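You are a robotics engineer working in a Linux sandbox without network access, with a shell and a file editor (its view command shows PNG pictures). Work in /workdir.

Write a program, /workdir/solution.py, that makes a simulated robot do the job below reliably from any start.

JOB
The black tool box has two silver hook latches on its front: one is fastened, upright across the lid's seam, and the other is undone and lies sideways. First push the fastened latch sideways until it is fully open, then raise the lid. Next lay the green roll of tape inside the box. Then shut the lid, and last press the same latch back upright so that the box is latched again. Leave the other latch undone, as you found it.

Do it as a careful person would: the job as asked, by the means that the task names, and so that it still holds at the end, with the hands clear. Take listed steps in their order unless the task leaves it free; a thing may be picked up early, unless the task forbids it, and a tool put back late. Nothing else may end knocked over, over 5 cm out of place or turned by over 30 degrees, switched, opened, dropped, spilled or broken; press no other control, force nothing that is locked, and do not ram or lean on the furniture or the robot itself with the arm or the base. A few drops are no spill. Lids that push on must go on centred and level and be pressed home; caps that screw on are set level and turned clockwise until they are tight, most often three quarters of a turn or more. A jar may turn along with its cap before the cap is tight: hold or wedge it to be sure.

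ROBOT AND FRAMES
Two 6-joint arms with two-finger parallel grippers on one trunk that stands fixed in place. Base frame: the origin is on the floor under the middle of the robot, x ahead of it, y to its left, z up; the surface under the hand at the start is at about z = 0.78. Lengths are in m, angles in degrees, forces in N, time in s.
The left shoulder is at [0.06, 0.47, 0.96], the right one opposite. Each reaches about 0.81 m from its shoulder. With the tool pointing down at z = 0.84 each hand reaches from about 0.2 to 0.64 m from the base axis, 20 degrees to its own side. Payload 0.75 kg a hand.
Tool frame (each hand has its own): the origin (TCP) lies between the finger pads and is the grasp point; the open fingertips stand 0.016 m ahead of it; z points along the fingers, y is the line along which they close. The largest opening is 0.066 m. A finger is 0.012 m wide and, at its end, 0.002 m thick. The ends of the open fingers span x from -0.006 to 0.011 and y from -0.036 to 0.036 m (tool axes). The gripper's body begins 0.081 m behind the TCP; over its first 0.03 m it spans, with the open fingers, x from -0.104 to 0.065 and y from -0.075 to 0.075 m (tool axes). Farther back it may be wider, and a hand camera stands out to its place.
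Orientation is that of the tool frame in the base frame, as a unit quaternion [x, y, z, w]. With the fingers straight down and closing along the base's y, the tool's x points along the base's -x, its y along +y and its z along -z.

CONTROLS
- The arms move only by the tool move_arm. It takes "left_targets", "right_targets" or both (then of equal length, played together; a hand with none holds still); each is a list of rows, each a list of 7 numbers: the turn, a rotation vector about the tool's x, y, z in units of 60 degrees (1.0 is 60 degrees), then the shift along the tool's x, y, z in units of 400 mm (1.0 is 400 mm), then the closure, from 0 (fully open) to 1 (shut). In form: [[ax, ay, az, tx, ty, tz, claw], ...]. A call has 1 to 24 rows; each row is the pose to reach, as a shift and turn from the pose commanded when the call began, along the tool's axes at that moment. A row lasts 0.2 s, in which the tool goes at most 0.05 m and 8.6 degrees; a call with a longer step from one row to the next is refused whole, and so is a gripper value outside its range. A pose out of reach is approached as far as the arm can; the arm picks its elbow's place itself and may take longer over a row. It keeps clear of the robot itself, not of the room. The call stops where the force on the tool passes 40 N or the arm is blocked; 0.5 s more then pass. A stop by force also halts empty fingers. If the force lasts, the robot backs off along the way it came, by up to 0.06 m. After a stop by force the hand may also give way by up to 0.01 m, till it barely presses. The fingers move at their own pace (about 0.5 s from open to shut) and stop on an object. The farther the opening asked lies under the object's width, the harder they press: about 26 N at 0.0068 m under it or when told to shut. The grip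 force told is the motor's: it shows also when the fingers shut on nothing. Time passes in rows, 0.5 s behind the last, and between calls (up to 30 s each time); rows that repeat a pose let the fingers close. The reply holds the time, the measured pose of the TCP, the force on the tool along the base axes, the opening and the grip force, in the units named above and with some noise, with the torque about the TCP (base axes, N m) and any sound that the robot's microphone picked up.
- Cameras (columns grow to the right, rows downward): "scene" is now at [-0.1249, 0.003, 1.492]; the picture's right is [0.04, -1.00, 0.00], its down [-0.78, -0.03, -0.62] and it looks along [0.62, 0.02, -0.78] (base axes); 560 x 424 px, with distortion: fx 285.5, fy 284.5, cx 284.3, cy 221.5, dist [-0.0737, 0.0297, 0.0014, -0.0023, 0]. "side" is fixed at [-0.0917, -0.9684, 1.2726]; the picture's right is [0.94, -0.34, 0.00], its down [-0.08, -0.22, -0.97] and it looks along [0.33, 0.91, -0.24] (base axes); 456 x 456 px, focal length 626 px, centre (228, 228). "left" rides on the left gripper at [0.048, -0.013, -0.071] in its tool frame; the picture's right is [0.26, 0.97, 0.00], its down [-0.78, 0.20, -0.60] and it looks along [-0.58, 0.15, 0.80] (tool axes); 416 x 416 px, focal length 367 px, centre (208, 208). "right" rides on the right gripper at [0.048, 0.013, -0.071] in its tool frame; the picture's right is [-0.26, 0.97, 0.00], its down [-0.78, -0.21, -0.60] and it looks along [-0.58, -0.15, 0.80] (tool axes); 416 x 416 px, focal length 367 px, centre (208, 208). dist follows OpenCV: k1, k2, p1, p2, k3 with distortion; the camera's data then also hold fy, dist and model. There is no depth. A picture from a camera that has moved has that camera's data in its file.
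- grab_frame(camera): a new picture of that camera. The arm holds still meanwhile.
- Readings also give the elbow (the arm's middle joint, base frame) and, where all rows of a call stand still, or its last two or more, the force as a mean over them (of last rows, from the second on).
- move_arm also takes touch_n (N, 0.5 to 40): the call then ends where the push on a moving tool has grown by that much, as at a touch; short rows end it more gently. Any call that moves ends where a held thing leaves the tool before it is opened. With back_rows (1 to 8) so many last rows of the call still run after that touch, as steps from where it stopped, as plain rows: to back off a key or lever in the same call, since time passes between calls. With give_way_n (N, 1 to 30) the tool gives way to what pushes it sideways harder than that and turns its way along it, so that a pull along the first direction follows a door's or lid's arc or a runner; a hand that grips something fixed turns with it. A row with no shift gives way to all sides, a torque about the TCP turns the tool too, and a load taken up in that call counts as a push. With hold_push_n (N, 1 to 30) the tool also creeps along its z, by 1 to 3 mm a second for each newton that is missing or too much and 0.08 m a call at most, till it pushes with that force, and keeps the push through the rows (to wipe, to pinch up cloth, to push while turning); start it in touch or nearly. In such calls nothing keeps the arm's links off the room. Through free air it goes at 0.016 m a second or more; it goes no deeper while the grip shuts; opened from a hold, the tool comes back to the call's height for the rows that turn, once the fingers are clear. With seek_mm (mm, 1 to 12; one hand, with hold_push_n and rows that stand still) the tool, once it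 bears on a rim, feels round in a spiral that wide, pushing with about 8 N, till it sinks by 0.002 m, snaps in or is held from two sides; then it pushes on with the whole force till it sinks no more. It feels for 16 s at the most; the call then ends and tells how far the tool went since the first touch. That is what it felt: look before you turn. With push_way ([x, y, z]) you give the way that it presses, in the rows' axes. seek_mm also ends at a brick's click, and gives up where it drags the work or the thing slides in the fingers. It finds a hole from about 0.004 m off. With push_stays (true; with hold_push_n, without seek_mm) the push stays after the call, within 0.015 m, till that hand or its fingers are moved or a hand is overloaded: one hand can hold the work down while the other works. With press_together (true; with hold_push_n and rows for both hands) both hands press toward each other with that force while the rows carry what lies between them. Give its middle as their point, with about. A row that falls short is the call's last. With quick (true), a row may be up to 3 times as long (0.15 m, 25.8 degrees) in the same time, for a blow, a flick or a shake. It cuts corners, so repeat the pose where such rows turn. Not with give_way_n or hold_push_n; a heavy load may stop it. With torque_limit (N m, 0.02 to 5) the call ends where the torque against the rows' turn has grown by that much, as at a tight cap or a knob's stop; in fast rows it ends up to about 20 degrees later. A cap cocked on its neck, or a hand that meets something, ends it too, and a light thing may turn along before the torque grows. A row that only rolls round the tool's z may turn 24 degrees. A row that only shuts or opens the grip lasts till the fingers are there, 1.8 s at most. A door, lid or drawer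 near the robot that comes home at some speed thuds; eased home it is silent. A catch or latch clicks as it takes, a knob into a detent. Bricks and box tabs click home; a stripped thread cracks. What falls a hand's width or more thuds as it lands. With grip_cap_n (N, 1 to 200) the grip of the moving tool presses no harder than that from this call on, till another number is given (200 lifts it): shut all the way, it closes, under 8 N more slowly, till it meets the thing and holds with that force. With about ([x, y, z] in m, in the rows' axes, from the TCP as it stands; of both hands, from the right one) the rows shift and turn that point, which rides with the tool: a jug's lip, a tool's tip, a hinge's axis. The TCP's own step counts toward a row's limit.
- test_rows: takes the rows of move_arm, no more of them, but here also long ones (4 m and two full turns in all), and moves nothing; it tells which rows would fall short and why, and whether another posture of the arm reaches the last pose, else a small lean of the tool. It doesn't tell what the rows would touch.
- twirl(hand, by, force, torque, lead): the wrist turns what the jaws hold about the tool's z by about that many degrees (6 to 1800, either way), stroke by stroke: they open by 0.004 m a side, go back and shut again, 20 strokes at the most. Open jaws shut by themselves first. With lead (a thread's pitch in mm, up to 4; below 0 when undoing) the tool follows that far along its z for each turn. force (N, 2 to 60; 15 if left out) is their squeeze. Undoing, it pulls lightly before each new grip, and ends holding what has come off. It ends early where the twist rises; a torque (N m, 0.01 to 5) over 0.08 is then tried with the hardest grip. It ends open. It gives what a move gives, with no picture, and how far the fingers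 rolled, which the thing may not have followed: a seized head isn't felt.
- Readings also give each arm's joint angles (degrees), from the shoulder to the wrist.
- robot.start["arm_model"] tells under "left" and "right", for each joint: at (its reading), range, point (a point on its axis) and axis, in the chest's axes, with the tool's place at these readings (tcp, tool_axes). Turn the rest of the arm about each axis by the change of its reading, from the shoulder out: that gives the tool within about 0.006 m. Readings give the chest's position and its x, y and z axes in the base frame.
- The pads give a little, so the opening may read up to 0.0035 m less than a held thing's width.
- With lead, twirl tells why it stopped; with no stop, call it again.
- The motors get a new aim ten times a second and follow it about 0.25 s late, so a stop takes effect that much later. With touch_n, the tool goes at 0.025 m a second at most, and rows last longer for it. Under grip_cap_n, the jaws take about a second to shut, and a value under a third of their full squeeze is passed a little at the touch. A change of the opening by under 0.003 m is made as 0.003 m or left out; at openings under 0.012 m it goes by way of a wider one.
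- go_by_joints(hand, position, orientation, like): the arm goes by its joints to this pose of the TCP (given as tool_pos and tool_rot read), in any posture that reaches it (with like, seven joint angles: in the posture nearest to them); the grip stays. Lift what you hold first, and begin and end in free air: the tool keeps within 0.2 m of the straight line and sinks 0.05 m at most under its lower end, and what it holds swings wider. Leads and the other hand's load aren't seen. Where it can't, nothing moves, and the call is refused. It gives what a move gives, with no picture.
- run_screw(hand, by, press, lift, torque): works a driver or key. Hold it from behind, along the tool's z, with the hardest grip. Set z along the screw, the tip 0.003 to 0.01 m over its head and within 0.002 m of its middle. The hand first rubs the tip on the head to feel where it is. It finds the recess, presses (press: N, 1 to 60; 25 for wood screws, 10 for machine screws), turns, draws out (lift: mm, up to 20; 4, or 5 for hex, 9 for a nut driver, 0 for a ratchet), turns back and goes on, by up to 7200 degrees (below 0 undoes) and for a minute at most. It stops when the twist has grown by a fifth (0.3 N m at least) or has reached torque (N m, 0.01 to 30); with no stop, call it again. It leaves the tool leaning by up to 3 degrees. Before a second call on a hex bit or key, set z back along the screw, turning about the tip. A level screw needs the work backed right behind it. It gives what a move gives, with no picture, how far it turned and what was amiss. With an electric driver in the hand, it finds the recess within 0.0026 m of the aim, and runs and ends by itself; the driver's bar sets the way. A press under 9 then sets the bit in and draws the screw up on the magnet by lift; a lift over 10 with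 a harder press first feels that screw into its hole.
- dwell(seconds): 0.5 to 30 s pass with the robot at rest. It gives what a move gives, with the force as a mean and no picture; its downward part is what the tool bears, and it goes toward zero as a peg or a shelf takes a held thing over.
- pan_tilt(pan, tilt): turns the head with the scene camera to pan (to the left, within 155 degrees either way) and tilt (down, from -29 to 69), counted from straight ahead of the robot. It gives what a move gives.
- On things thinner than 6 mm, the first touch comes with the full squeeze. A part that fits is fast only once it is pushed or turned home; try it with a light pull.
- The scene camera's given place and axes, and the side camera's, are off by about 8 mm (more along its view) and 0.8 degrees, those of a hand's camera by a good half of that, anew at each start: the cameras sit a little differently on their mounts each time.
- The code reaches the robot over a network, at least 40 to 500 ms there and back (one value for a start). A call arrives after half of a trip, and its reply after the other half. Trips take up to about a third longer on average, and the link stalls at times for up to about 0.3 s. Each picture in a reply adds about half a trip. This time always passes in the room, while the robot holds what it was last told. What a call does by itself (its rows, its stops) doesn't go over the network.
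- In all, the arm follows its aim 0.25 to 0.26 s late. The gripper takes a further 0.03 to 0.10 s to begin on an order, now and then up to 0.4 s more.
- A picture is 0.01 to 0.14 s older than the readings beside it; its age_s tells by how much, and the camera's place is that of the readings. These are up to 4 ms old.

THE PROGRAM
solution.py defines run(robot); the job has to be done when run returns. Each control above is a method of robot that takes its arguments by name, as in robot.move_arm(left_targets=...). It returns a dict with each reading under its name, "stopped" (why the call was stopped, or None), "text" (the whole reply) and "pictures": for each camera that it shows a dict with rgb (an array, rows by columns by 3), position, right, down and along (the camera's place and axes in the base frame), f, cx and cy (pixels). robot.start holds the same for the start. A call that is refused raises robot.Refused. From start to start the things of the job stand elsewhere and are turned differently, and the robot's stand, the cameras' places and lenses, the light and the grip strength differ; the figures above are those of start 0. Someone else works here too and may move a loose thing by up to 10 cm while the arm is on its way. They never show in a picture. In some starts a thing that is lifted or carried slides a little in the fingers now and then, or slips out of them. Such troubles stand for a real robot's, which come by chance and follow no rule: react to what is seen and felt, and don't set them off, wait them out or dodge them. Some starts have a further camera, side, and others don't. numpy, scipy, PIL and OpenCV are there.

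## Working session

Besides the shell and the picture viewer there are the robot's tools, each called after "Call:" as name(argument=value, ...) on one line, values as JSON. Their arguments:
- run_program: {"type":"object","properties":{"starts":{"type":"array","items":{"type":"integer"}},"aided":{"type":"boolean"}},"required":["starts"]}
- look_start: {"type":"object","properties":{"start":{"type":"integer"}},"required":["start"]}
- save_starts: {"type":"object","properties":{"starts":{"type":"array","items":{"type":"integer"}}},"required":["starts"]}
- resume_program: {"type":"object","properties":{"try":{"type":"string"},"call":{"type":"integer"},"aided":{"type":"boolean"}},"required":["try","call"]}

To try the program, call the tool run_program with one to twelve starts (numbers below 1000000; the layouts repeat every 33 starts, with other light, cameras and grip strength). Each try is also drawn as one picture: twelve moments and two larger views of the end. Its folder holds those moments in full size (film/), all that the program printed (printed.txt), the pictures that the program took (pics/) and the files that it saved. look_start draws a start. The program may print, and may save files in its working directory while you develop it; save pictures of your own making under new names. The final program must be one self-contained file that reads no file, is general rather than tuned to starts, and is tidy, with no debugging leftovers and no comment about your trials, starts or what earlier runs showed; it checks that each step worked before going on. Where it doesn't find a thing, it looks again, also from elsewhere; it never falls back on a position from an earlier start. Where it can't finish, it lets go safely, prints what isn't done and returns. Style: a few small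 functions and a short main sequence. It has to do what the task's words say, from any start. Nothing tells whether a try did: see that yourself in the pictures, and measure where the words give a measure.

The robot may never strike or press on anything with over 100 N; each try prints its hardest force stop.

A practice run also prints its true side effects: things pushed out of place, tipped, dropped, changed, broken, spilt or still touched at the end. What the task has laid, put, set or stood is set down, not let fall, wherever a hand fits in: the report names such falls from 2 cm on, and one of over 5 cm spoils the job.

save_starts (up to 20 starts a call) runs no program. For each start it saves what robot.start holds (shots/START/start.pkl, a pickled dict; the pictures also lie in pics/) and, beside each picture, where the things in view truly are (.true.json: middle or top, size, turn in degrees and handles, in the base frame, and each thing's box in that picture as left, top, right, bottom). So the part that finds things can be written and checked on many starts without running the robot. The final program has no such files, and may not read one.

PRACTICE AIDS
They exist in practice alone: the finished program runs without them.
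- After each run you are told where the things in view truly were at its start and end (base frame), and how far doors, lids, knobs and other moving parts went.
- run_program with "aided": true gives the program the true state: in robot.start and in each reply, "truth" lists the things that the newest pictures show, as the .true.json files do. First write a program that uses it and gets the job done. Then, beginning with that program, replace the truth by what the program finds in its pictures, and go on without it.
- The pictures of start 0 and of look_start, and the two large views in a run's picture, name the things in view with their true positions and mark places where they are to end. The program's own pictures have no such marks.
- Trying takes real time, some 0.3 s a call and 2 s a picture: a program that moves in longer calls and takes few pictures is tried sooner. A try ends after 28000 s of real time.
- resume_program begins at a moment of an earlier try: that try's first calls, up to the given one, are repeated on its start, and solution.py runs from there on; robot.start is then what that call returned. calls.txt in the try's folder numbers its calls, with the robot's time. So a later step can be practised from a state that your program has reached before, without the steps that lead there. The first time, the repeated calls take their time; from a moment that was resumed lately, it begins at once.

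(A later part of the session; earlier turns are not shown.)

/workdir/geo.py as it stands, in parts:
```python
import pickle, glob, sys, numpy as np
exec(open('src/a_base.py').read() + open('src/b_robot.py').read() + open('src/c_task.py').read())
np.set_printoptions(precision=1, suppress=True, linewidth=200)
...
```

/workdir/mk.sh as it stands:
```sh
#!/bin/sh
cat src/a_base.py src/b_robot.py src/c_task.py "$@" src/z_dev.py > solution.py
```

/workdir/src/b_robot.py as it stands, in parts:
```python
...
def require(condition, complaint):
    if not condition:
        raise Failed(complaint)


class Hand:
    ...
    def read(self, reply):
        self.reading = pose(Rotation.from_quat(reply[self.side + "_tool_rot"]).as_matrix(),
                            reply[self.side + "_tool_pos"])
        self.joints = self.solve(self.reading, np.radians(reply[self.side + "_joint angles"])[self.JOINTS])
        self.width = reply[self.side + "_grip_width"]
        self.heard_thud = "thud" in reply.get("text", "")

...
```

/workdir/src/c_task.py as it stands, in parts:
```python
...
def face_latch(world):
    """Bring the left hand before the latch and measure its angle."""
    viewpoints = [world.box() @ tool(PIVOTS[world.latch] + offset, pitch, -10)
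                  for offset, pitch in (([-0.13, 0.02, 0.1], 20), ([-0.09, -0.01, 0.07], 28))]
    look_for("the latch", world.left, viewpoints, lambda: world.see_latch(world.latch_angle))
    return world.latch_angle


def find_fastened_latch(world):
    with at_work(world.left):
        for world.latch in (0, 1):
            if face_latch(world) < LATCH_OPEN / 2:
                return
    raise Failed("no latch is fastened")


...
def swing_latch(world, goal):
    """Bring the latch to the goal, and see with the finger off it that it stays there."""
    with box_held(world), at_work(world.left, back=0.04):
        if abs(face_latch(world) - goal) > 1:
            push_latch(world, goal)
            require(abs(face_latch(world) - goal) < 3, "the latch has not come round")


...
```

```bash
cd /workdir; python3 - <<'EOF'
def sub(f,a,b):
    s=open(f).read(); assert s.count(a)==1,(f,a,s.count(a)); open(f,'w').write(s.replace(a,b))
B,C='src/b_robot.py','src/c_task.py'
sub(C,'''            require(abs(face_latch(world) - goal) < 3, "the latch has not come round")
''','''            require(abs(world.latch_angle - goal) < 2, "the latch has not come round")
            require(abs(face_latch(world) - goal) < 5, "the latch has not stayed")
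''')
sub(C,'''        for world.latch in (0, 1):
''','''        for hook in (0, 1):
            world.latch = hook
''')
EOF
cat src/a_base.py src/b_robot.py src/c_task.py > solution.py; wc solution.py; python3 - <<'EOF'
import ast, collections
s=open('/workdir/solution.py').read(); t=ast.parse(s)
names=collections.Counter(n.id for n in ast.walk(t) if isinstance(n,ast.Name) and isinstance(n.ctx,ast.Load))
attrs=collections.Counter(n.attr for n in ast.walk(t) if isinstance(n,ast.Attribute) and isinstance(n.ctx,ast.Load))
for n in ast.walk(t):
    if isinstance(n,(ast.FunctionDef,ast.ClassDef)) and not names[n.name]+attrs[n.name] and not n.name.startswith('__'): print('unused def',n.name)
    if isinstance(n,ast.Name) and isinstance(n.ctx,ast.Store) and not names[n.id]+attrs[n.id]: print('unused name',n.id,n.lineno)
    if isinstance(n,ast.Attribute) and isinstance(n.ctx,ast.Store) and not attrs[n.attr]: print('unused attr',n.attr)
print(max(len(l) for l in s.split('\n')))
EOF
grep -n -iE "truth|open\(|debug|trial|start [0-9]" solution.py; sed -n '/getting about/,$p' solution.py | head -130
```

```text
  889  4898 41982 solution.py
unused name _ 707
unused name _ 287
unused name _ 366
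unused name _ 427
unused name _ 584
unused name _ 127
unused name _ 183
unused name _ 509
120
254:    """The likely state whose edges lie best on the picture's lines, by narrowing random trials."""
258:    trials, best = 1.15 * rng.standard_normal((2 * count, len(free))), np.zeros(len(free))
266:        moves = (trials - best) @ (slopes @ root).reshape(-1, len(free)).T
267:        pixels = (pieces[:, 0] + moves.reshape(len(trials), -1, 2)).astype(np.float32)
270:        score = np.where(view.shows(pixels), hits, 0.4).mean(1) - 0.002 * (trials ** 2).sum(1)
271:        elite = trials[np.argsort(-score)[:60]]
274:        trials = np.r_[elite, rng.choice(elite, count) + jitter * rng.uniform(0.1, 0.8, (count, 1))]
# ---------------------------------------------------------------- getting about

PARK = {"left": tool([0.25, 0.36, 1.12]), "right": tool([0.25, -0.33, 1.08])}
CLEAR, HOLD_DEPTH, TAB_RADIUS = 1.06, 0.03, 0.038
# The two corners of a fingertip (tool frame); the heel is the lower one when the hand leans.
TOE, HEEL = np.array([-0.0009, 0, 0.016]), np.array([0.009, 0, 0.016])


def above(frame):
    """The same pose, at a height that is clear of the box."""
    return raised(frame, max(0, CLEAR - frame[2, 3]))


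@contextmanager
def at_work(hand, back=0.0):
    """However the work ends: back off along the fingers, rise clear of the box and park, open."""
    sag = hand.sag
    try:
        yield hand
    finally:
        hand.sag, free = sag, drawn_back(hand.frame, back)
        for target, pace in ((free, 0.02), (above(free), 0.02), (PARK[hand.side], 0.04)):
            with suppress(Failed):
                hand.follow(target, pace=pace)
        if not hand.holds_tape:
            hand.set_opening(0.066)


def look_for(thing, hand, viewpoints, see):
    """Look from one viewpoint after another until the thing is seen."""
    for target in viewpoints:
        hand.follow(above(target), target)
        if see():
            return
    raise Failed(f"{thing} is not to be seen")


def prepare(world):
    """Park the hands, and set each one's camera by its fingers."""
    for side, hand in world.hands.items():
        found = [calibrate(hand, world.robot.start["pictures"][side])]
        hand.follow(PARK[side], pace=0.04)
        if found[0][0] < 0.9:
            found.append(calibrate(hand, world.robot.grab_frame(camera=side)["pictures"][side]))
        hand.mount = max(found, key=lambda result: result[0])[1]


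def survey(world):
    """See from the head where the box stands and whether it is open."""
    world.loosen(world.BOX, [0.04, 0.04, 6])
    for pan, tilt in ((5, 52), (20, 46), (-10, 58)):
        world.robot.pan_tilt(pan=pan, tilt=tilt)
        if world.see_whole_box():
            return
    raise Failed("the box is not to be seen")


# ---------------------------------------------------------------- the latch

def face_latch(world):
    """Bring the left hand before the latch and measure its angle."""
    viewpoints = [world.box() @ tool(PIVOTS[world.latch] + offset, pitch, -10)
                  for offset, pitch in (([-0.13, 0.02, 0.1], 20), ([-0.09, -0.01, 0.07], 28))]
    look_for("the latch", world.left, viewpoints, lambda: world.see_latch(world.latch_angle))
    return world.latch_angle


def find_fastened_latch(world):
    with at_work(world.left):
        for hook in (0, 1):
            world.latch = hook
            if face_latch(world) < LATCH_OPEN / 2:
                return
    raise Failed("no latch is fastened")


@contextmanager
def box_held(world):
    """Press on the lid with the right hand: the box is so light that it would slide before the latch turns."""
    def on_lid(offset, pitch):
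        return world.box() @ tool(np.add([0.025, -0.165, LID_TOP], offset), pitch, 75, at=HEEL)
    with at_work(world.right) as right:
        viewpoints = on_lid([-0.03, -0.09, 0.1], 15), on_lid([-0.08, -0.14, 0.12], 15)
        look_for("the box", right, viewpoints, lambda: world.see_box("right"))
        right.set_opening(0)
        right.follow(on_lid([0, 0, 0.03], 30))
        right.follow(on_lid([0, 0, -0.002], 30), pace=0.01)
        right.follow(on_lid([-0.003, -0.007, -HOLD_DEPTH], 30), pace=0.005)
        require(apply(right.frame, HEEL)[2] > LID_TOP - HOLD_DEPTH / 2, "the right hand does not bear on the lid")
        world.expect(world.LID, 0, 0.05)
        yield


def latch_pose(world, degrees, way, push, off=0.0):
    """A fingertip of the open left hand on the latch's tab, on the side from which it turns this way.

    The finger is aimed `push` beyond the tab's face and `off` away from the box.
    """
    if way > 0:
        # At first the finger keeps in front of the pin that the hook catches.
        shift = [-np.interp(degrees, [15, 45], [0.0095, 0.005]) - off, 0, 0.0065]
        face, pitch, yaw = -0.008, 45, -10
    else:
        shift = [-0.004 - off, 0, -0.013 * np.sin(np.radians(degrees))]
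        face, pitch, yaw = -0.012, 55, 5
    point = PIVOTS[world.latch] + turn("x", degrees) @ [0, face - way * push, TAB_RADIUS] + shift
    return world.box() @ tool(point, pitch, yaw, at=TOE + [0, 0.0335 * way, 0])


def push_latch(world, goal):
    """Push the latch round to the goal in short strokes, each harder by what the last one fell short."""
    def measure(expected):
        world.loosen(world.BOX, [0.002, 0.003, 0.6])
        require(world.see_latch(expected), "the latch is not to be seen")
        return world.latch_angle
    left, angle, way, push = world.left, world.latch_angle, 1 if goal else -1, 0.004
    for off, within in ((0.03, 0.004), (0, 0.0015)):
        left.settle(latch_pose(world, angle, way, -0.015 if goal else -0.007, off), within)
        angle = measure(angle)
    for _ in range(8):
        if abs(goal - angle) < 1:
            break
        stroke = np.linspace(angle, angle + way * min(abs(goal - angle) + 8, 26), 6)
        left.follow(*[latch_pose(world, degrees, way, push) for degrees in stroke[1:]], pace=0.005, free=False)
        angle = measure(stroke[-1])
        push = np.clip(push + way * np.radians(stroke[-1] - angle) * TAB_RADIUS, 0.002, 0.025)
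    left.follow(latch_pose(world, angle, way, -0.009), pace=0.005, free=False)
    left.follow(latch_pose(world, angle, way, -0.009, 0.025), pace=0.01)
```

```bash
cd /workdir; sed -i 's/narrowing random trials/narrowing random guesses/; s/\btrials\b/guesses/g' src/a_base.py; awk 'length>120{print FILENAME": "FNR": "length}' src/[abc]*.py; cat src/a_base.py src/b_robot.py src/c_task.py > solution.py; for f in $(grep -l "held thing left" runs/*/notes.txt); do echo $f; grep -B2 -A1 "held thing left" $f | cut -c1-230 | sed -E 's/err.*(w [0-9.]+).*( t \[.*)/\1\2/'; done
```

```text
runs/015_start13/notes.txt
move 142 pick_tape right w 66.1 t [0.426, -0.188, 0.789] 0
move 143 pick_tape right w 66.1 t [0.426, -0.188, 0.789] 0
   !! 145 move_arm ['stopped in row 5 (right hand): the held thing left the tool; the commanded pose is now the measured one']
move 145 lay_in_box right w 45.1 t [0.419, -0.194, 0.789] 0
runs/015_start18/notes.txt
move 84 pick_tape right w 65.6 t [0.41, -0.29, 0.789] 0
move 85 pick_tape right w 65.6 t [0.41, -0.29, 0.789] 0
   !! 87 move_arm ['stopped in row 5 (right hand): the held thing left the tool; the commanded pose is now the measured one']
move 87 lay_in_box right w 44.6 t [0.393, -0.288, 0.789] 0
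runs/023_start106/notes.txt
move 89 pick_tape right w 65.7 t [0.364, -0.265, 0.789] 0
move 90 pick_tape right w 65.7 t [0.364, -0.265, 0.789] 0
   !! 92 move_arm ['stopped in row 5 (right hand): the held thing left the tool; the commanded pose is now the measured one']
move 92 lay_in_box right w 44.6 t [0.368, -0.265, 0.789] 0
runs/023_start112/notes.txt
move 100 pick_tape right w 66.1 t [0.535, -0.173, 0.789] 0
move 101 pick_tape right w 66.1 t [0.535, -0.173, 0.789] 0
   !! 103 move_arm ['heard: thud', 'stopped in row 10 (right hand): the held thing left the tool; the commanded pose is now the measured one']
move 103 lay_in_box right w 45.1 t [0.516, -0.17, 0.789] 0
```

Call:
run_program(starts=[1000,1001,1002,1003,1004,1005,1006,1007,1008,1009,1010,1011])

```text
start 1000: the program ran to its end; ended at 320 s after 172 calls; force stops 0; side effects: none; picture: runs/026_start1000/film.png
truly, at the start (base frame, m): right tool box hook middle [0.329, 0.032, 0.905], turned to 0.0 degrees (shut 0.0, open 90.0); tool box lid middle [0.438, 0.15, 0.947], turned to -0.0 degrees (shut 0.0, open 105.0); insulating tape middle [0.469, -0.216, 0.789], turned -126.0 degrees; left tool box hook middle [0.329, 0.238, 0.875], turned to 90.0 degrees (shut 0.0, open 90.0); tool box middle [0.44, 0.15, 0.841], turned -90.0 degrees
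truly, at the end (base frame, m): right tool box hook middle [0.328, 0.031, 0.905], turned to 0.0 degrees (shut 0.0, open 90.0); tool box lid middle [0.438, 0.15, 0.947], turned to -0.0 degrees (shut 0.0, open 105.0); insulating tape middle [0.429, 0.096, 0.793], turned -129.0 degrees; left tool box hook middle [0.329, 0.237, 0.875], turned to 90.0 degrees (shut 0.0, open 90.0); tool box middle [0.439, 0.15, 0.841], turned -90.0 degrees
truly, parts that move: right tool box hook turns from 0 (shut) to 90 (open) degrees: 0 at the start, 0 to 90 on the way, 0 at the end; tool box lid turns from 0 (shut) to 105 (open) degrees: -0 at the start, -0 to 105 on the way, -0 at the end; left tool box hook turns from 0 (shut) to 90 (open) degrees: 90 at the start, 90 to 90 on the way, 90 at the end; amplifier treble knob turns from -135 (shut) to 135 (open) degrees: -0 at the start, -0 to -0 on the way, -0 at the end; amplifier bass knob turns from -135 (shut) to 135 (open) degrees: -0 at the start, -0 to -0 on the way, -0 at the end; amplifier volume knob turns from -135 (shut) to 135 (open) degrees: -0 at the start, -0 to -0 on the way, -0 at the end; test bulb switch turns from -11 (shut) to 11 (open) degrees: -11 at the start, -11 to -11 on the way, -11 at the end
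Done: the tape is in the box, and the box is shut and latched.

start 1001: the program ran to its end; ended at 279 s after 166 calls; force stops 0; side effects: none; picture: runs/026_start1001/film.png
truly, at the start (base frame, m): right tool box hook middle [0.279, 0.031, 0.905], turned to 0.0 degrees (shut 0.0, open 90.0); tool box lid middle [0.388, 0.15, 0.947], turned to -0.0 degrees (shut 0.0, open 105.0); insulating tape middle [0.302, -0.137, 0.789], turned -107.0 degrees; left tool box hook middle [0.279, 0.237, 0.875], turned to 90.0 degrees (shut 0.0, open 90.0); tool box middle [0.39, 0.15, 0.841], turned -90.0 degrees; steel parts dish middle [0.57, 0.28, 0.801], turned -90.0 degrees; soldering iron rest middle [0.569, -0.03, 0.8], turned -90.0 degrees
truly, at the end (base frame, m): right tool box hook middle [0.279, 0.032, 0.905], turned to 0.0 degrees (shut 0.0, open 90.0); tool box lid middle [0.389, 0.15, 0.947], turned to -0.0 degrees (shut 0.0, open 105.0); insulating tape middle [0.373, 0.1, 0.793], turned -106.0 degrees; left tool box hook middle [0.28, 0.238, 0.875], turned to 90.0 degrees (shut 0.0, open 90.0); tool box middle [0.39, 0.15, 0.841], turned -90.0 degrees
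truly, parts that move: right tool box hook turns from 0 (shut) to 90 (open) degrees: 0 at the start, 0 to 90 on the way, 0 at the end; tool box lid turns from 0 (shut) to 105 (open) degrees: -0 at the start, -0 to 105 on the way, -0 at the end; left tool box hook turns from 0 (shut) to 90 (open) degrees: 90 at the start, 90 to 90 on the way, 90 at the end; amplifier treble knob turns from -135 (shut) to 135 (open) degrees: -0 at the start, -0 to -0 on the way, -0 at the end; amplifier bass knob turns from -135 (shut) to 135 (open) degrees: -0 at the start, -0 to -0 on the way, -0 at the end; amplifier volume knob turns from -135 (shut) to 135 (open) degrees: -0 at the start, -0 to -0 on the way, -0 at the end; test bulb switch turns from -11 (shut) to 11 (open) degrees: -11 at the start, -11 to -11 on the way, -11 at the end
Done: the tape is in the box, and the box is shut and latched.

start 1002: the program ran to its end; ended at 321 s after 169 calls; force stops 0; side effects: none; picture: runs/026_start1002/film.png
truly, at the start (base frame, m): right tool box hook middle [0.236, 0.02, 0.905], turned to 0.0 degrees (shut 0.0, open 90.0); tool box lid middle [0.346, 0.137, 0.947], turned to -0.0 degrees (shut 0.0, open 105.0); insulating tape middle [0.265, -0.307, 0.789], turned -135.0 degrees; left tool box hook middle [0.238, 0.226, 0.875], turned to 90.0 degrees (shut 0.0, open 90.0); tool box middle [0.348, 0.137, 0.841], turned -91.0 degrees; steel parts dish middle [0.57, 0.23, 0.801], turned -90.0 degrees; spare heating element middle [0.578, 0.059, 0.793], turned 60.0 degrees; stick of solder middle [0.59, 0.12, 0.782], turned -84.0 degrees; soldering iron rest middle [0.569, -0.08, 0.8], turned -90.0 degrees
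truly, at the end (base frame, m): right tool box hook middle [0.234, 0.023, 0.905], turned to 0.0 degrees (shut 0.0, open 90.0); tool box lid middle [0.346, 0.139, 0.947], turned to -0.0 degrees (shut 0.0, open 105.0); insulating tape middle [0.335, 0.086, 0.793], turned -135.0 degrees; left tool box hook middle [0.24, 0.229, 0.875], turned to 90.0 degrees (shut 0.0, open 90.0); tool box middle [0.348, 0.138, 0.841], turned -92.0 degrees
truly, parts that move: right tool box hook turns from 0 (shut) to 90 (open) degrees: 0 at the start, 0 to 90 on the way, 0 at the end; tool box lid turns from 0 (shut) to 105 (open) degrees: -0 at the start, -0 to 105 on the way, -0 at the end; left tool box hook turns from 0 (shut) to 90 (open) degrees: 90 at the start, 90 to 90 on the way, 90 at the end; amplifier treble knob turns from -135 (shut) to 135 (open) degrees: -0 at the start, -0 to -0 on the way, -0 at the end; amplifier bass knob turns from -135 (shut) to 135 (open) degrees: -0 at the start, -0 to -0 on the way, -0 at the end; amplifier volume knob turns from -135 (shut) to 135 (open) degrees: -0 at the start, -0 to -0 on the way, -0 at the end; test bulb switch turns from -11 (shut) to 11 (open) degrees: -11 at the start, -11 to -11 on the way, -11 at the end
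Done: the tape is in the box, and the box is shut and latched.

start 1003: the program ran to its end; ended at 354 s after 198 calls; force stops 0; side effects: none; picture: runs/026_start1003/film.png
truly, at the start (base frame, m): right tool box hook middle [0.263, 0.117, 0.905], turned to 0.0 degrees (shut 0.0, open 90.0); tool box lid middle [0.385, 0.221, 0.947], turned to -0.0 degrees (shut 0.0, open 105.0); insulating tape middle [0.459, -0.141, 0.789], turned -94.0 degrees; left tool box hook middle [0.288, 0.321, 0.874], turned to 90.0 degrees (shut 0.0, open 90.0); tool box middle [0.387, 0.221, 0.841], turned -97.0 degrees
truly, at the end (base frame, m): right tool box hook middle [0.261, 0.117, 0.905], turned to 0.0 degrees (shut 0.0, open 90.0); tool box lid middle [0.384, 0.221, 0.947], turned to -0.0 degrees (shut 0.0, open 105.0); insulating tape middle [0.364, 0.171, 0.793], turned -95.0 degrees; left tool box hook middle [0.287, 0.322, 0.874], turned to 90.0 degrees (shut 0.0, open 90.0); tool box middle [0.386, 0.221, 0.841], turned -97.0 degrees
truly, parts that move: right tool box hook turns from 0 (shut) to 90 (open) degrees: 0 at the start, 0 to 90 on the way, 0 at the end; tool box lid turns from 0 (shut) to 105 (open) degrees: -0 at the start, -0 to 105 on the way, -0 at the end; left tool box hook turns from 0 (shut) to 90 (open) degrees: 90 at the start, 90 to 90 on the way, 90 at the end; amplifier treble knob turns from -135 (shut) to 135 (open) degrees: -0 at the start, -0 to -0 on the way, -0 at the end; amplifier bass knob turns from -135 (shut) to 135 (open) degrees: -0 at the start, -0 to -0 on the way, -0 at the end; amplifier volume knob turns from -135 (shut) to 135 (open) degrees: -0 at the start, -0 to -0 on the way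, -0 at the end; test bulb switch turns from -11 (shut) to 11 (open) degrees: -11 at the start, -11 to -11 on the way, -11 at the end
swing_latch, try 1: the latch has not stayed
Done: the tape is in the box, and the box is shut and latched.

start 1004: the program ran to its end; ended at 348 s after 173 calls; force stops 0; side effects: none; picture: runs/026_start1004/film.png
truly, at the start (base frame, m): right tool box hook middle [0.279, 0.031, 0.905], turned to 0.0 degrees (shut 0.0, open 90.0); tool box lid middle [0.388, 0.15, 0.947], turned to -0.0 degrees (shut 0.0, open 105.0); insulating tape middle [0.306, -0.137, 0.789], turned -114.0 degrees; left tool box hook middle [0.279, 0.237, 0.875], turned to 90.0 degrees (shut 0.0, open 90.0); tool box middle [0.39, 0.15, 0.841], turned -90.0 degrees; steel parts dish middle [0.57, 0.28, 0.801], turned -90.0 degrees
truly, at the end (base frame, m): right tool box hook middle [0.277, 0.033, 0.905], turned to 0.0 degrees (shut 0.0, open 90.0); tool box lid middle [0.388, 0.15, 0.947], turned to -0.0 degrees (shut 0.0, open 105.0); insulating tape middle [0.373, 0.095, 0.793], turned -112.0 degrees; left tool box hook middle [0.281, 0.239, 0.875], turned to 90.0 degrees (shut 0.0, open 90.0); tool box middle [0.39, 0.15, 0.841], turned -91.0 degrees
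truly, parts that move: right tool box hook turns from 0 (shut) to 90 (open) degrees: 0 at the start, 0 to 90 on the way, 0 at the end; tool box lid turns from 0 (shut) to 105 (open) degrees: -0 at the start, -0 to 105 on the way, -0 at the end; left tool box hook turns from 0 (shut) to 90 (open) degrees: 90 at the start, 90 to 90 on the way, 90 at the end; amplifier treble knob turns from -135 (shut) to 135 (open) degrees: -0 at the start, -0 to -0 on the way, -0 at the end; amplifier bass knob turns from -135 (shut) to 135 (open) degrees: -0 at the start, -0 to -0 on the way, -0 at the end; amplifier volume knob turns from -135 (shut) to 135 (open) degrees: -0 at the start, -0 to -0 on the way, -0 at the end; test bulb switch turns from -11 (shut) to 11 (open) degrees: -11 at the start, -11 to -11 on the way, -11 at the end
Done: the tape is in the box, and the box is shut and latched.

start 1005: the program ran to its end; ended at 340 s after 168 calls; force stops 0; side effects: none; picture: runs/026_start1005/film.png
truly, at the start (base frame, m): right tool box hook middle [0.246, 0.008, 0.905], turned to 0.0 degrees (shut 0.0, open 90.0); tool box lid middle [0.351, 0.13, 0.947], turned to -0.0 degrees (shut 0.0, open 105.0); insulating tape middle [0.474, -0.167, 0.789], turned -65.0 degrees; left tool box hook middle [0.24, 0.214, 0.875], turned to 90.0 degrees (shut 0.0, open 90.0); tool box middle [0.353, 0.13, 0.841], turned -88.0 degrees; spare heating element middle [0.578, 0.109, 0.793], turned 60.0 degrees
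truly, at the end (base frame, m): right tool box hook middle [0.246, 0.009, 0.905], turned to 0.0 degrees (shut 0.0, open 90.0); tool box lid middle [0.352, 0.13, 0.947], turned to -0.0 degrees (shut 0.0, open 105.0); insulating tape middle [0.344, 0.079, 0.793], turned -67.0 degrees; left tool box hook middle [0.241, 0.215, 0.875], turned to 90.0 degrees (shut 0.0, open 90.0); tool box middle [0.354, 0.13, 0.841], turned -89.0 degrees; tin of nuts middle [0.535, 0.4, 0.8], turned -90.0 degrees
truly, parts that move: right tool box hook turns from 0 (shut) to 90 (open) degrees: 0 at the start, 0 to 90 on the way, 0 at the end; tool box lid turns from 0 (shut) to 105 (open) degrees: -0 at the start, -0 to 105 on the way, -0 at the end; left tool box hook turns from 0 (shut) to 90 (open) degrees: 90 at the start, 90 to 90 on the way, 90 at the end; amplifier treble knob turns from -135 (shut) to 135 (open) degrees: -0 at the start, -0 to -0 on the way, -0 at the end; amplifier bass knob turns from -135 (shut) to 135 (open) degrees: -0 at the start, -0 to -0 on the way, -0 at the end; amplifier volume knob turns from -135 (shut) to 135 (open) degrees: -0 at the start, -0 to -0 on the way, -0 at the end; test bulb switch turns from -11 (shut) to 11 (open) degrees: -11 at the start, -11 to -11 on the way, -11 at the end
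Done: the tape is in the box, and the box is shut and latched.

start 1006: the program ran to its end; ended at 300 s after 172 calls; force stops 0; side effects: none; picture: runs/026_start1006/film.png
truly, at the start (base frame, m): right tool box hook middle [0.279, 0.031, 0.905], turned to 0.0 degrees (shut 0.0, open 90.0); tool box lid middle [0.388, 0.15, 0.947], turned to -0.0 degrees (shut 0.0, open 105.0); insulating tape middle [0.4, -0.124, 0.789], turned 3.0 degrees; left tool box hook middle [0.279, 0.237, 0.875], turned to 90.0 degrees (shut 0.0, open 90.0); tool box middle [0.39, 0.15, 0.841], turned -90.0 degrees; steel parts dish middle [0.57, 0.28, 0.801], turned -90.0 degrees; tin of nuts middle [0.535, 0.4, 0.8], turned -90.0 degrees; spare heating element middle [0.578, 0.109, 0.793], turned 60.0 degrees; stick of solder middle [0.59, 0.17, 0.782], turned -84.0 degrees; soldering iron rest middle [0.569, -0.03, 0.8], turned -90.0 degrees
truly, at the end (base frame, m): right tool box hook middle [0.277, 0.034, 0.905], turned to 0.0 degrees (shut 0.0, open 90.0); tool box lid middle [0.388, 0.151, 0.947], turned to -0.0 degrees (shut 0.0, open 105.0); insulating tape middle [0.376, 0.1, 0.793], turned 1.0 degrees; left tool box hook middle [0.281, 0.24, 0.875], turned to 90.0 degrees (shut 0.0, open 90.0); tool box middle [0.39, 0.151, 0.841], turned -91.0 degrees
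truly, parts that move: right tool box hook turns from 0 (shut) to 90 (open) degrees: 0 at the start, 0 to 90 on the way, 0 at the end; tool box lid turns from 0 (shut) to 105 (open) degrees: -0 at the start, -0 to 105 on the way, -0 at the end; left tool box hook turns from 0 (shut) to 90 (open) degrees: 90 at the start, 90 to 90 on the way, 90 at the end; amplifier treble knob turns from -135 (shut) to 135 (open) degrees: -0 at the start, -0 to -0 on the way, -0 at the end; amplifier bass knob turns from -135 (shut) to 135 (open) degrees: -0 at the start, -0 to -0 on the way, -0 at the end; amplifier volume knob turns from -135 (shut) to 135 (open) degrees: -0 at the start, -0 to -0 on the way, -0 at the end; test bulb switch turns from -11 (shut) to 11 (open) degrees: -11 at the start, -11 to -11 on the way, -11 at the end
Done: the tape is in the box, and the box is shut and latched.

start 1007: the program ran to its end; ended at 368 s after 178 calls; force stops 0; side effects: none; picture: runs/026_start1007/film.png
truly, at the start (base frame, m): right tool box hook middle [0.238, 0.008, 0.905], turned to 0.0 degrees (shut 0.0, open 90.0); tool box lid middle [0.333, 0.138, 0.947], turned to -0.0 degrees (shut 0.0, open 105.0); insulating tape middle [0.282, -0.212, 0.789], turned 81.0 degrees; left tool box hook middle [0.215, 0.212, 0.875], turned to 90.0 degrees (shut 0.0, open 90.0); tool box middle [0.335, 0.138, 0.841], turned -83.0 degrees; steel parts dish middle [0.57, 0.28, 0.801], turned -90.0 degrees; spare heating element middle [0.578, 0.109, 0.793], turned 60.0 degrees; soldering iron rest middle [0.569, -0.03, 0.8], turned -90.0 degrees; stick of solder middle [0.59, 0.17, 0.782], turned -84.0 degrees; tin of nuts middle [0.535, 0.4, 0.8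], turned -90.0 degrees
truly, at the end (base frame, m): right tool box hook middle [0.237, 0.013, 0.905], turned to 0.0 degrees (shut 0.0, open 90.0); tool box lid middle [0.335, 0.141, 0.947], turned to -0.0 degrees (shut 0.0, open 105.0); insulating tape middle [0.326, 0.088, 0.793], turned 81.0 degrees; left tool box hook middle [0.218, 0.218, 0.875], turned to 90.0 degrees (shut 0.0, open 90.0); tool box middle [0.336, 0.141, 0.841], turned -85.0 degrees; tin of nuts middle [0.535, 0.4, 0.8], turned -90.0 degrees
truly, parts that move: right tool box hook turns from 0 (shut) to 90 (open) degrees: 0 at the start, 0 to 90 on the way, 0 at the end; tool box lid turns from 0 (shut) to 105 (open) degrees: -0 at the start, -0 to 105 on the way, -0 at the end; left tool box hook turns from 0 (shut) to 90 (open) degrees: 90 at the start, 90 to 90 on the way, 90 at the end; amplifier treble knob turns from -135 (shut) to 135 (open) degrees: -0 at the start, -0 to -0 on the way, -0 at the end; amplifier bass knob turns from -135 (shut) to 135 (open) degrees: -0 at the start, -0 to -0 on the way, -0 at the end; amplifier volume knob turns from -135 (shut) to 135 (open) degrees: -0 at the start, -0 to -0 on the way, -0 at the end; test bulb switch turns from -11 (shut) to 11 (open) degrees: -11 at the start, -11 to -11 on the way, -11 at the end
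Done: the tape is in the box, and the box is shut and latched.

start 1008: the program ran to its end; ended at 356 s after 176 calls; force stops 0; side effects: none; picture: runs/026_start1008/film.png
truly, at the start (base frame, m): right tool box hook middle [0.264, -0.055, 0.905], turned to 0.0 degrees (shut 0.0, open 90.0); tool box lid middle [0.373, 0.063, 0.947], turned to -0.0 degrees (shut 0.0, open 105.0); insulating tape middle [0.41, -0.29, 0.789], turned -83.0 degrees; left tool box hook middle [0.264, 0.151, 0.875], turned to 90.0 degrees (shut 0.0, open 90.0); tool box middle [0.375, 0.063, 0.841], turned -90.0 degrees; spare heating element middle [0.578, 0.009, 0.793], turned 60.0 degrees; soldering iron rest middle [0.569, -0.13, 0.8], turned -90.0 degrees; steel parts dish middle [0.57, 0.18, 0.801], turned -90.0 degrees
truly, at the end (base frame, m): right tool box hook middle [0.264, -0.051, 0.905], turned to 0.0 degrees (shut 0.0, open 90.0); tool box lid middle [0.375, 0.065, 0.947], turned to -0.0 degrees (shut 0.0, open 105.0); insulating tape middle [0.364, 0.011, 0.793], turned -83.0 degrees; left tool box hook middle [0.267, 0.154, 0.875], turned to 90.0 degrees (shut 0.0, open 90.0); tool box middle [0.377, 0.065, 0.841], turned -91.0 degrees
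truly, parts that move: right tool box hook turns from 0 (shut) to 90 (open) degrees: 0 at the start, 0 to 90 on the way, 0 at the end; tool box lid turns from 0 (shut) to 105 (open) degrees: -0 at the start, -0 to 105 on the way, -0 at the end; left tool box hook turns from 0 (shut) to 90 (open) degrees: 90 at the start, 90 to 90 on the way, 90 at the end; amplifier treble knob turns from -135 (shut) to 135 (open) degrees: -0 at the start, -0 to -0 on the way, -0 at the end; amplifier bass knob turns from -135 (shut) to 135 (open) degrees: -0 at the start, -0 to -0 on the way, -0 at the end; amplifier volume knob turns from -135 (shut) to 135 (open) degrees: -0 at the start, -0 to -0 on the way, -0 at the end; test bulb switch turns from -11 (shut) to 11 (open) degrees: -11 at the start, -11 to -11 on the way, -11 at the end
Done: the tape is in the box, and the box is shut and latched.

start 1009: the program ran to its end; ended at 507 s after 208 calls; force stops 0; side effects: none; picture: runs/026_start1009/film.png
truly, at the start (base frame, m): right tool box hook middle [0.218, -0.041, 0.905], turned to 0.0 degrees (shut 0.0, open 90.0); tool box lid middle [0.343, 0.06, 0.947], turned to -0.0 degrees (shut 0.0, open 105.0); insulating tape middle [0.377, -0.223, 0.789], turned 94.0 degrees; left tool box hook middle [0.248, 0.163, 0.875], turned to 90.0 degrees (shut 0.0, open 90.0); tool box middle [0.345, 0.06, 0.841], turned -98.0 degrees; spare heating element middle [0.578, 0.059, 0.793], turned 60.0 degrees
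truly, at the end (base frame, m): right tool box hook middle [0.222, -0.05, 0.905], turned to 0.0 degrees (shut 0.0, open 90.0); tool box lid middle [0.344, 0.056, 0.947], turned to -0.0 degrees (shut 0.0, open 105.0); insulating tape middle [0.333, 0.006, 0.793], turned 96.0 degrees; left tool box hook middle [0.245, 0.154, 0.875], turned to 90.0 degrees (shut 0.0, open 90.0); tin of nuts middle [0.535, 0.35, 0.8], turned -90.0 degrees; tool box middle [0.345, 0.055, 0.841], turned -96.0 degrees
truly, parts that move: right tool box hook turns from 0 (shut) to 90 (open) degrees: 0 at the start, 0 to 90 on the way, 0 at the end; tool box lid turns from 0 (shut) to 105 (open) degrees: -0 at the start, -0 to 105 on the way, -0 at the end; left tool box hook turns from 0 (shut) to 90 (open) degrees: 90 at the start, 90 to 90 on the way, 90 at the end; amplifier treble knob turns from -135 (shut) to 135 (open) degrees: -0 at the start, -0 to -0 on the way, -0 at the end; amplifier bass knob turns from -135 (shut) to 135 (open) degrees: -0 at the start, -0 to -0 on the way, -0 at the end; amplifier volume knob turns from -135 (shut) to 135 (open) degrees: -0 at the start, -0 to -0 on the way, -0 at the end; test bulb switch turns from -11 (shut) to 11 (open) degrees: -11 at the start, -11 to -11 on the way, -11 at the end
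swing_latch, try 1: the latch has not come round
Done: the tape is in the box, and the box is shut and latched.

start 1010: the program ran to its end; ended at 321 s after 188 calls; force stops 0; side effects: none; picture: runs/026_start1010/film.png
truly, at the start (base frame, m): right tool box hook middle [0.279, -0.019, 0.905], turned to 0.0 degrees (shut 0.0, open 90.0); tool box lid middle [0.388, 0.1, 0.947], turned to -0.0 degrees (shut 0.0, open 105.0); insulating tape middle [0.284, -0.278, 0.789], turned -155.0 degrees; left tool box hook middle [0.279, 0.187, 0.875], turned to 90.0 degrees (shut 0.0, open 90.0); tool box middle [0.39, 0.1, 0.841], turned -90.0 degrees; steel parts dish middle [0.57, 0.23, 0.801], turned -90.0 degrees; soldering iron rest middle [0.569, -0.08, 0.8], turned -90.0 degrees; spare heating element middle [0.578, 0.059, 0.793], turned 60.0 degrees; steel nut middle [0.535, 0.333, 0.787], turned -90.0 degrees; tin of nuts middle [0.535, 0.35, 0.8], turned -90.0 degrees; steel nut middle [0.55, 0.341, 0.787], turned -65.0 degrees; fan capacitor middle [0.676, -0.179, 0.849], turned -90.0 degrees
truly, at the end (base frame, m): right tool box hook middle [0.278, -0.012, 0.905], turned to 0.0 degrees (shut 0.0, open 90.0); tool box lid middle [0.39, 0.103, 0.947], turned to -0.0 degrees (shut 0.0, open 105.0); insulating tape middle [0.381, 0.049, 0.793], turned -160.0 degrees; left tool box hook middle [0.283, 0.194, 0.875], turned to 90.0 degrees (shut 0.0, open 90.0); tool box middle [0.392, 0.103, 0.841], turned -91.0 degrees; tin of nuts middle [0.535, 0.35, 0.8], turned -90.0 degrees; steel nut middle [0.535, 0.333, 0.787], turned -90.0 degrees
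truly, parts that move: right tool box hook turns from 0 (shut) to 90 (open) degrees: 0 at the start, 0 to 90 on the way, 0 at the end; tool box lid turns from 0 (shut) to 105 (open) degrees: -0 at the start, -0 to 105 on the way, -0 at the end; left tool box hook turns from 0 (shut) to 90 (open) degrees: 90 at the start, 90 to 90 on the way, 90 at the end; amplifier treble knob turns from -135 (shut) to 135 (open) degrees: -0 at the start, -0 to -0 on the way, -0 at the end; amplifier bass knob turns from -135 (shut) to 135 (open) degrees: -0 at the start, -0 to -0 on the way, -0 at the end; amplifier volume knob turns from -135 (shut) to 135 (open) degrees: -0 at the start, -0 to -0 on the way, -0 at the end; test bulb switch turns from -11 (shut) to 11 (open) degrees: -11 at the start, -11 to -11 on the way, -11 at the end
stow_tape, try 1: the tape has been moved
Done: the tape is in the box, and the box is shut and latched.

start 1011: the program ran to its end; ended at 351 s after 179 calls; force stops 0; side effects: none; picture: runs/026_start1011/film.png
truly, at the start (base frame, m): right tool box hook middle [0.213, 0.041, 0.905], turned to 0.0 degrees (shut 0.0, open 90.0); tool box lid middle [0.325, 0.156, 0.947], turned to -0.0 degrees (shut 0.0, open 105.0); insulating tape middle [0.455, -0.256, 0.789], turned 57.0 degrees; left tool box hook middle [0.219, 0.247, 0.875], turned to 90.0 degrees (shut 0.0, open 90.0); tool box middle [0.327, 0.156, 0.841], turned -92.0 degrees; tin of nuts middle [0.535, 0.35, 0.8], turned -90.0 degrees; steel parts dish middle [0.57, 0.23, 0.801], turned -90.0 degrees; steel nut middle [0.55, 0.341, 0.787], turned -65.0 degrees; steel nut middle [0.55, 0.358, 0.787], turned -40.0 degrees; stick of solder middle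 [0.59, 0.12, 0.782], turned -84.0 degrees; spare heating element middle [0.578, 0.059, 0.793], turned 60.0 degrees
truly, at the end (base frame, m): right tool box hook middle [0.211, 0.043, 0.905], turned to 0.0 degrees (shut 0.0, open 90.0); tool box lid middle [0.325, 0.157, 0.947], turned to -0.0 degrees (shut 0.0, open 105.0); insulating tape middle [0.317, 0.104, 0.793], turned 55.0 degrees; left tool box hook middle [0.22, 0.248, 0.875], turned to 90.0 degrees (shut 0.0, open 90.0); tool box middle [0.327, 0.156, 0.841], turned -92.0 degrees; tin of nuts middle [0.535, 0.35, 0.8], turned -90.0 degrees
truly, parts that move: right tool box hook turns from 0 (shut) to 90 (open) degrees: 0 at the start, 0 to 90 on the way, 0 at the end; tool box lid turns from 0 (shut) to 105 (open) degrees: -0 at the start, -0 to 105 on the way, -0 at the end; left tool box hook turns from 0 (shut) to 90 (open) degrees: 90 at the start, 90 to 90 on the way, 90 at the end; amplifier treble knob turns from -135 (shut) to 135 (open) degrees: -0 at the start, -0 to -0 on the way, -0 at the end; amplifier bass knob turns from -135 (shut) to 135 (open) degrees: -0 at the start, -0 to -0 on the way, -0 at the end; amplifier volume knob turns from -135 (shut) to 135 (open) degrees: -0 at the start, -0 to -0 on the way, -0 at the end; test bulb switch turns from -11 (shut) to 11 (open) degrees: -11 at the start, -11 to -11 on the way, -11 at the end
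Done: the tape is in the box, and the box is shut and latched.
```

```bash
cd /workdir; cp solution.py /tmp/solution_026.py; cp -r src /tmp/src_026; ./mk.sh
```

```text
(no output)
```

View /workdir/runs/026_start1009/film.png

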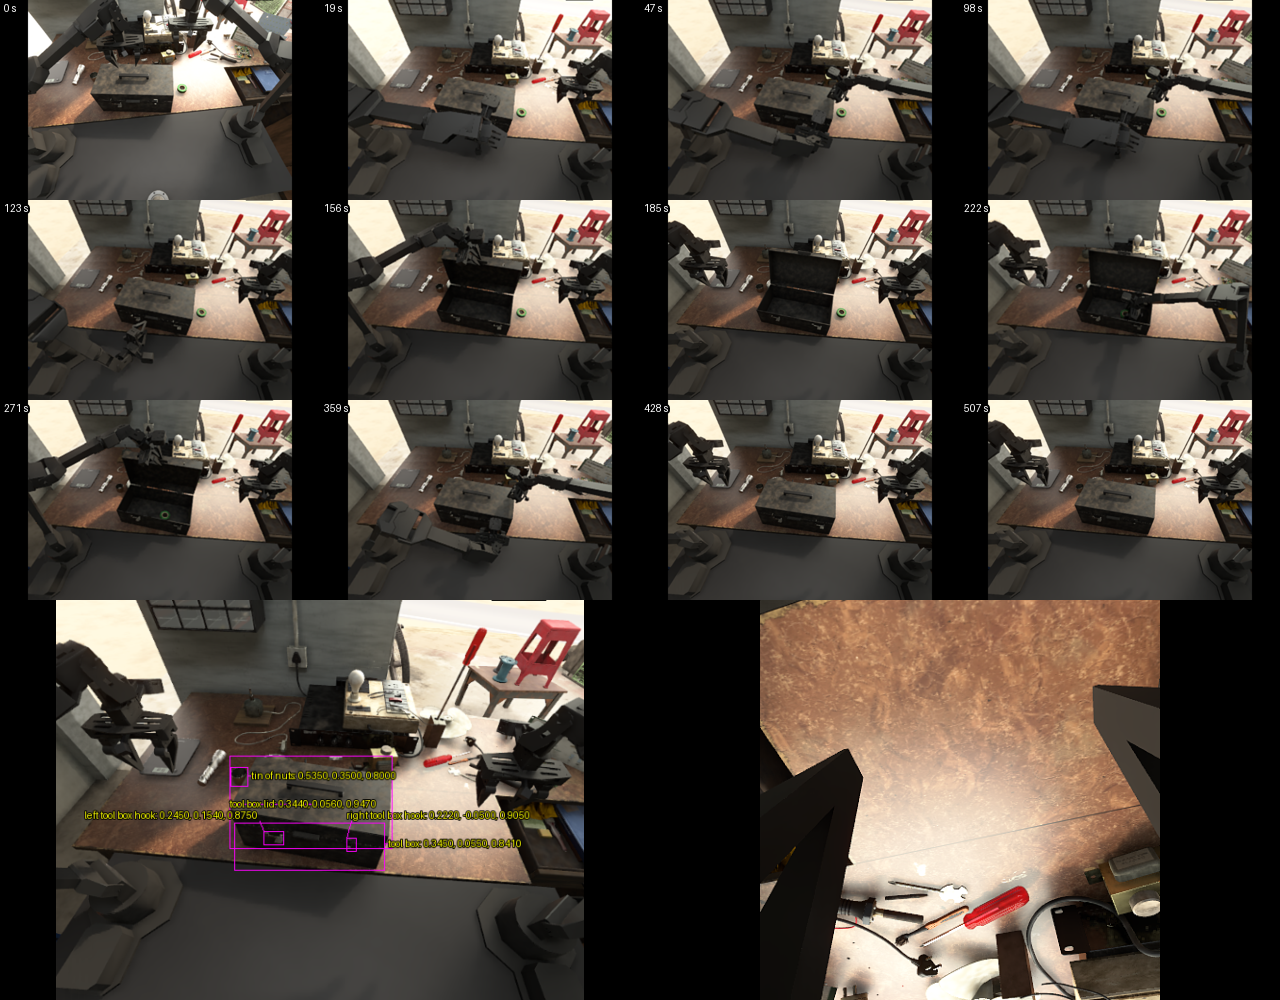

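Call:
run_program(starts=[1003,1009], aided=true)

```text
start 1003: the program ran to its end; ended at 285 s after 176 calls; force stops 0; side effects: none; picture: runs/027_start1003/film.png
truly, at the start (base frame, m): right tool box hook middle [0.263, 0.117, 0.905], turned to 0.0 degrees (shut 0.0, open 90.0); tool box lid middle [0.385, 0.221, 0.947], turned to -0.0 degrees (shut 0.0, open 105.0); insulating tape middle [0.459, -0.141, 0.789], turned -94.0 degrees; left tool box hook middle [0.288, 0.321, 0.874], turned to 90.0 degrees (shut 0.0, open 90.0); tool box middle [0.387, 0.221, 0.841], turned -97.0 degrees
truly, at the end (base frame, m): right tool box hook middle [0.261, 0.118, 0.905], turned to 0.0 degrees (shut 0.0, open 90.0); tool box lid middle [0.385, 0.221, 0.947], turned to -0.0 degrees (shut 0.0, open 105.0); insulating tape middle [0.362, 0.169, 0.793], turned -95.0 degrees; left tool box hook middle [0.288, 0.322, 0.874], turned to 90.0 degrees (shut 0.0, open 90.0); tool box middle [0.386, 0.221, 0.841], turned -97.0 degrees
truly, parts that move: right tool box hook turns from 0 (shut) to 90 (open) degrees: 0 at the start, 0 to 90 on the way, 0 at the end; tool box lid turns from 0 (shut) to 105 (open) degrees: -0 at the start, -0 to 105 on the way, -0 at the end; left tool box hook turns from 0 (shut) to 90 (open) degrees: 90 at the start, 90 to 90 on the way, 90 at the end; amplifier treble knob turns from -135 (shut) to 135 (open) degrees: -0 at the start, -0 to -0 on the way, -0 at the end; amplifier bass knob turns from -135 (shut) to 135 (open) degrees: -0 at the start, -0 to -0 on the way, -0 at the end; amplifier volume knob turns from -135 (shut) to 135 (open) degrees: -0 at the start, -0 to -0 on the way, -0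 at the end; test bulb switch turns from -11 (shut) to 11 (open) degrees: -11 at the start, -11 to -11 on the way, -11 at the end
Done: the tape is in the box, and the box is shut and latched.
calls 176 time 285.3 low matches [(26, np.float64(0.68)), (67, 0.49), (124, 0.57)]

start 1009: the program ran to its end; ended at 386 s after 171 calls; force stops 0; side effects: none; picture: runs/027_start1009/film.png
truly, at the start (base frame, m): right tool box hook middle [0.218, -0.041, 0.905], turned to 0.0 degrees (shut 0.0, open 90.0); tool box lid middle [0.343, 0.06, 0.947], turned to -0.0 degrees (shut 0.0, open 105.0); insulating tape middle [0.377, -0.223, 0.789], turned 94.0 degrees; left tool box hook middle [0.248, 0.163, 0.875], turned to 90.0 degrees (shut 0.0, open 90.0); tool box middle [0.345, 0.06, 0.841], turned -98.0 degrees; spare heating element middle [0.578, 0.059, 0.793], turned 60.0 degrees
truly, at the end (base frame, m): right tool box hook middle [0.219, -0.037, 0.905], turned to 0.0 degrees (shut 0.0, open 90.0); tool box lid middle [0.346, 0.063, 0.947], turned to -0.0 degrees (shut 0.0, open 105.0); insulating tape middle [0.33, 0.01, 0.793], turned 93.0 degrees; left tool box hook middle [0.252, 0.167, 0.875], turned to 90.0 degrees (shut 0.0, open 90.0); tin of nuts middle [0.535, 0.35, 0.8], turned -90.0 degrees; tool box middle [0.347, 0.062, 0.841], turned -99.0 degrees
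truly, parts that move: right tool box hook turns from 0 (shut) to 90 (open) degrees: 0 at the start, 0 to 90 on the way, 0 at the end; tool box lid turns from 0 (shut) to 105 (open) degrees: -0 at the start, -0 to 105 on the way, -0 at the end; left tool box hook turns from 0 (shut) to 90 (open) degrees: 90 at the start, 90 to 90 on the way, 90 at the end; amplifier treble knob turns from -135 (shut) to 135 (open) degrees: -0 at the start, -0 to -0 on the way, -0 at the end; amplifier bass knob turns from -135 (shut) to 135 (open) degrees: -0 at the start, -0 to -0 on the way, -0 at the end; amplifier volume knob turns from -135 (shut) to 135 (open) degrees: -0 at the start, -0 to -0 on the way, -0 at the end; test bulb switch turns from -11 (shut) to 11 (open) degrees: -11 at the start, -11 to -11 on the way, -11 at the end
Done: the tape is in the box, and the box is shut and latched.
calls 171 time 385.6 low matches [(63, 0.57), (65, 0.38), (116, 0.68), (118, 0.67), (120, 0.71)]
```

```bash
cd /workdir && cat src/a_base.py src/b_robot.py src/c_task.py > solution.py && diff solution.py /tmp/solution_026.py && echo same && wc -l solution.py
```

```text
same
889 solution.py
```

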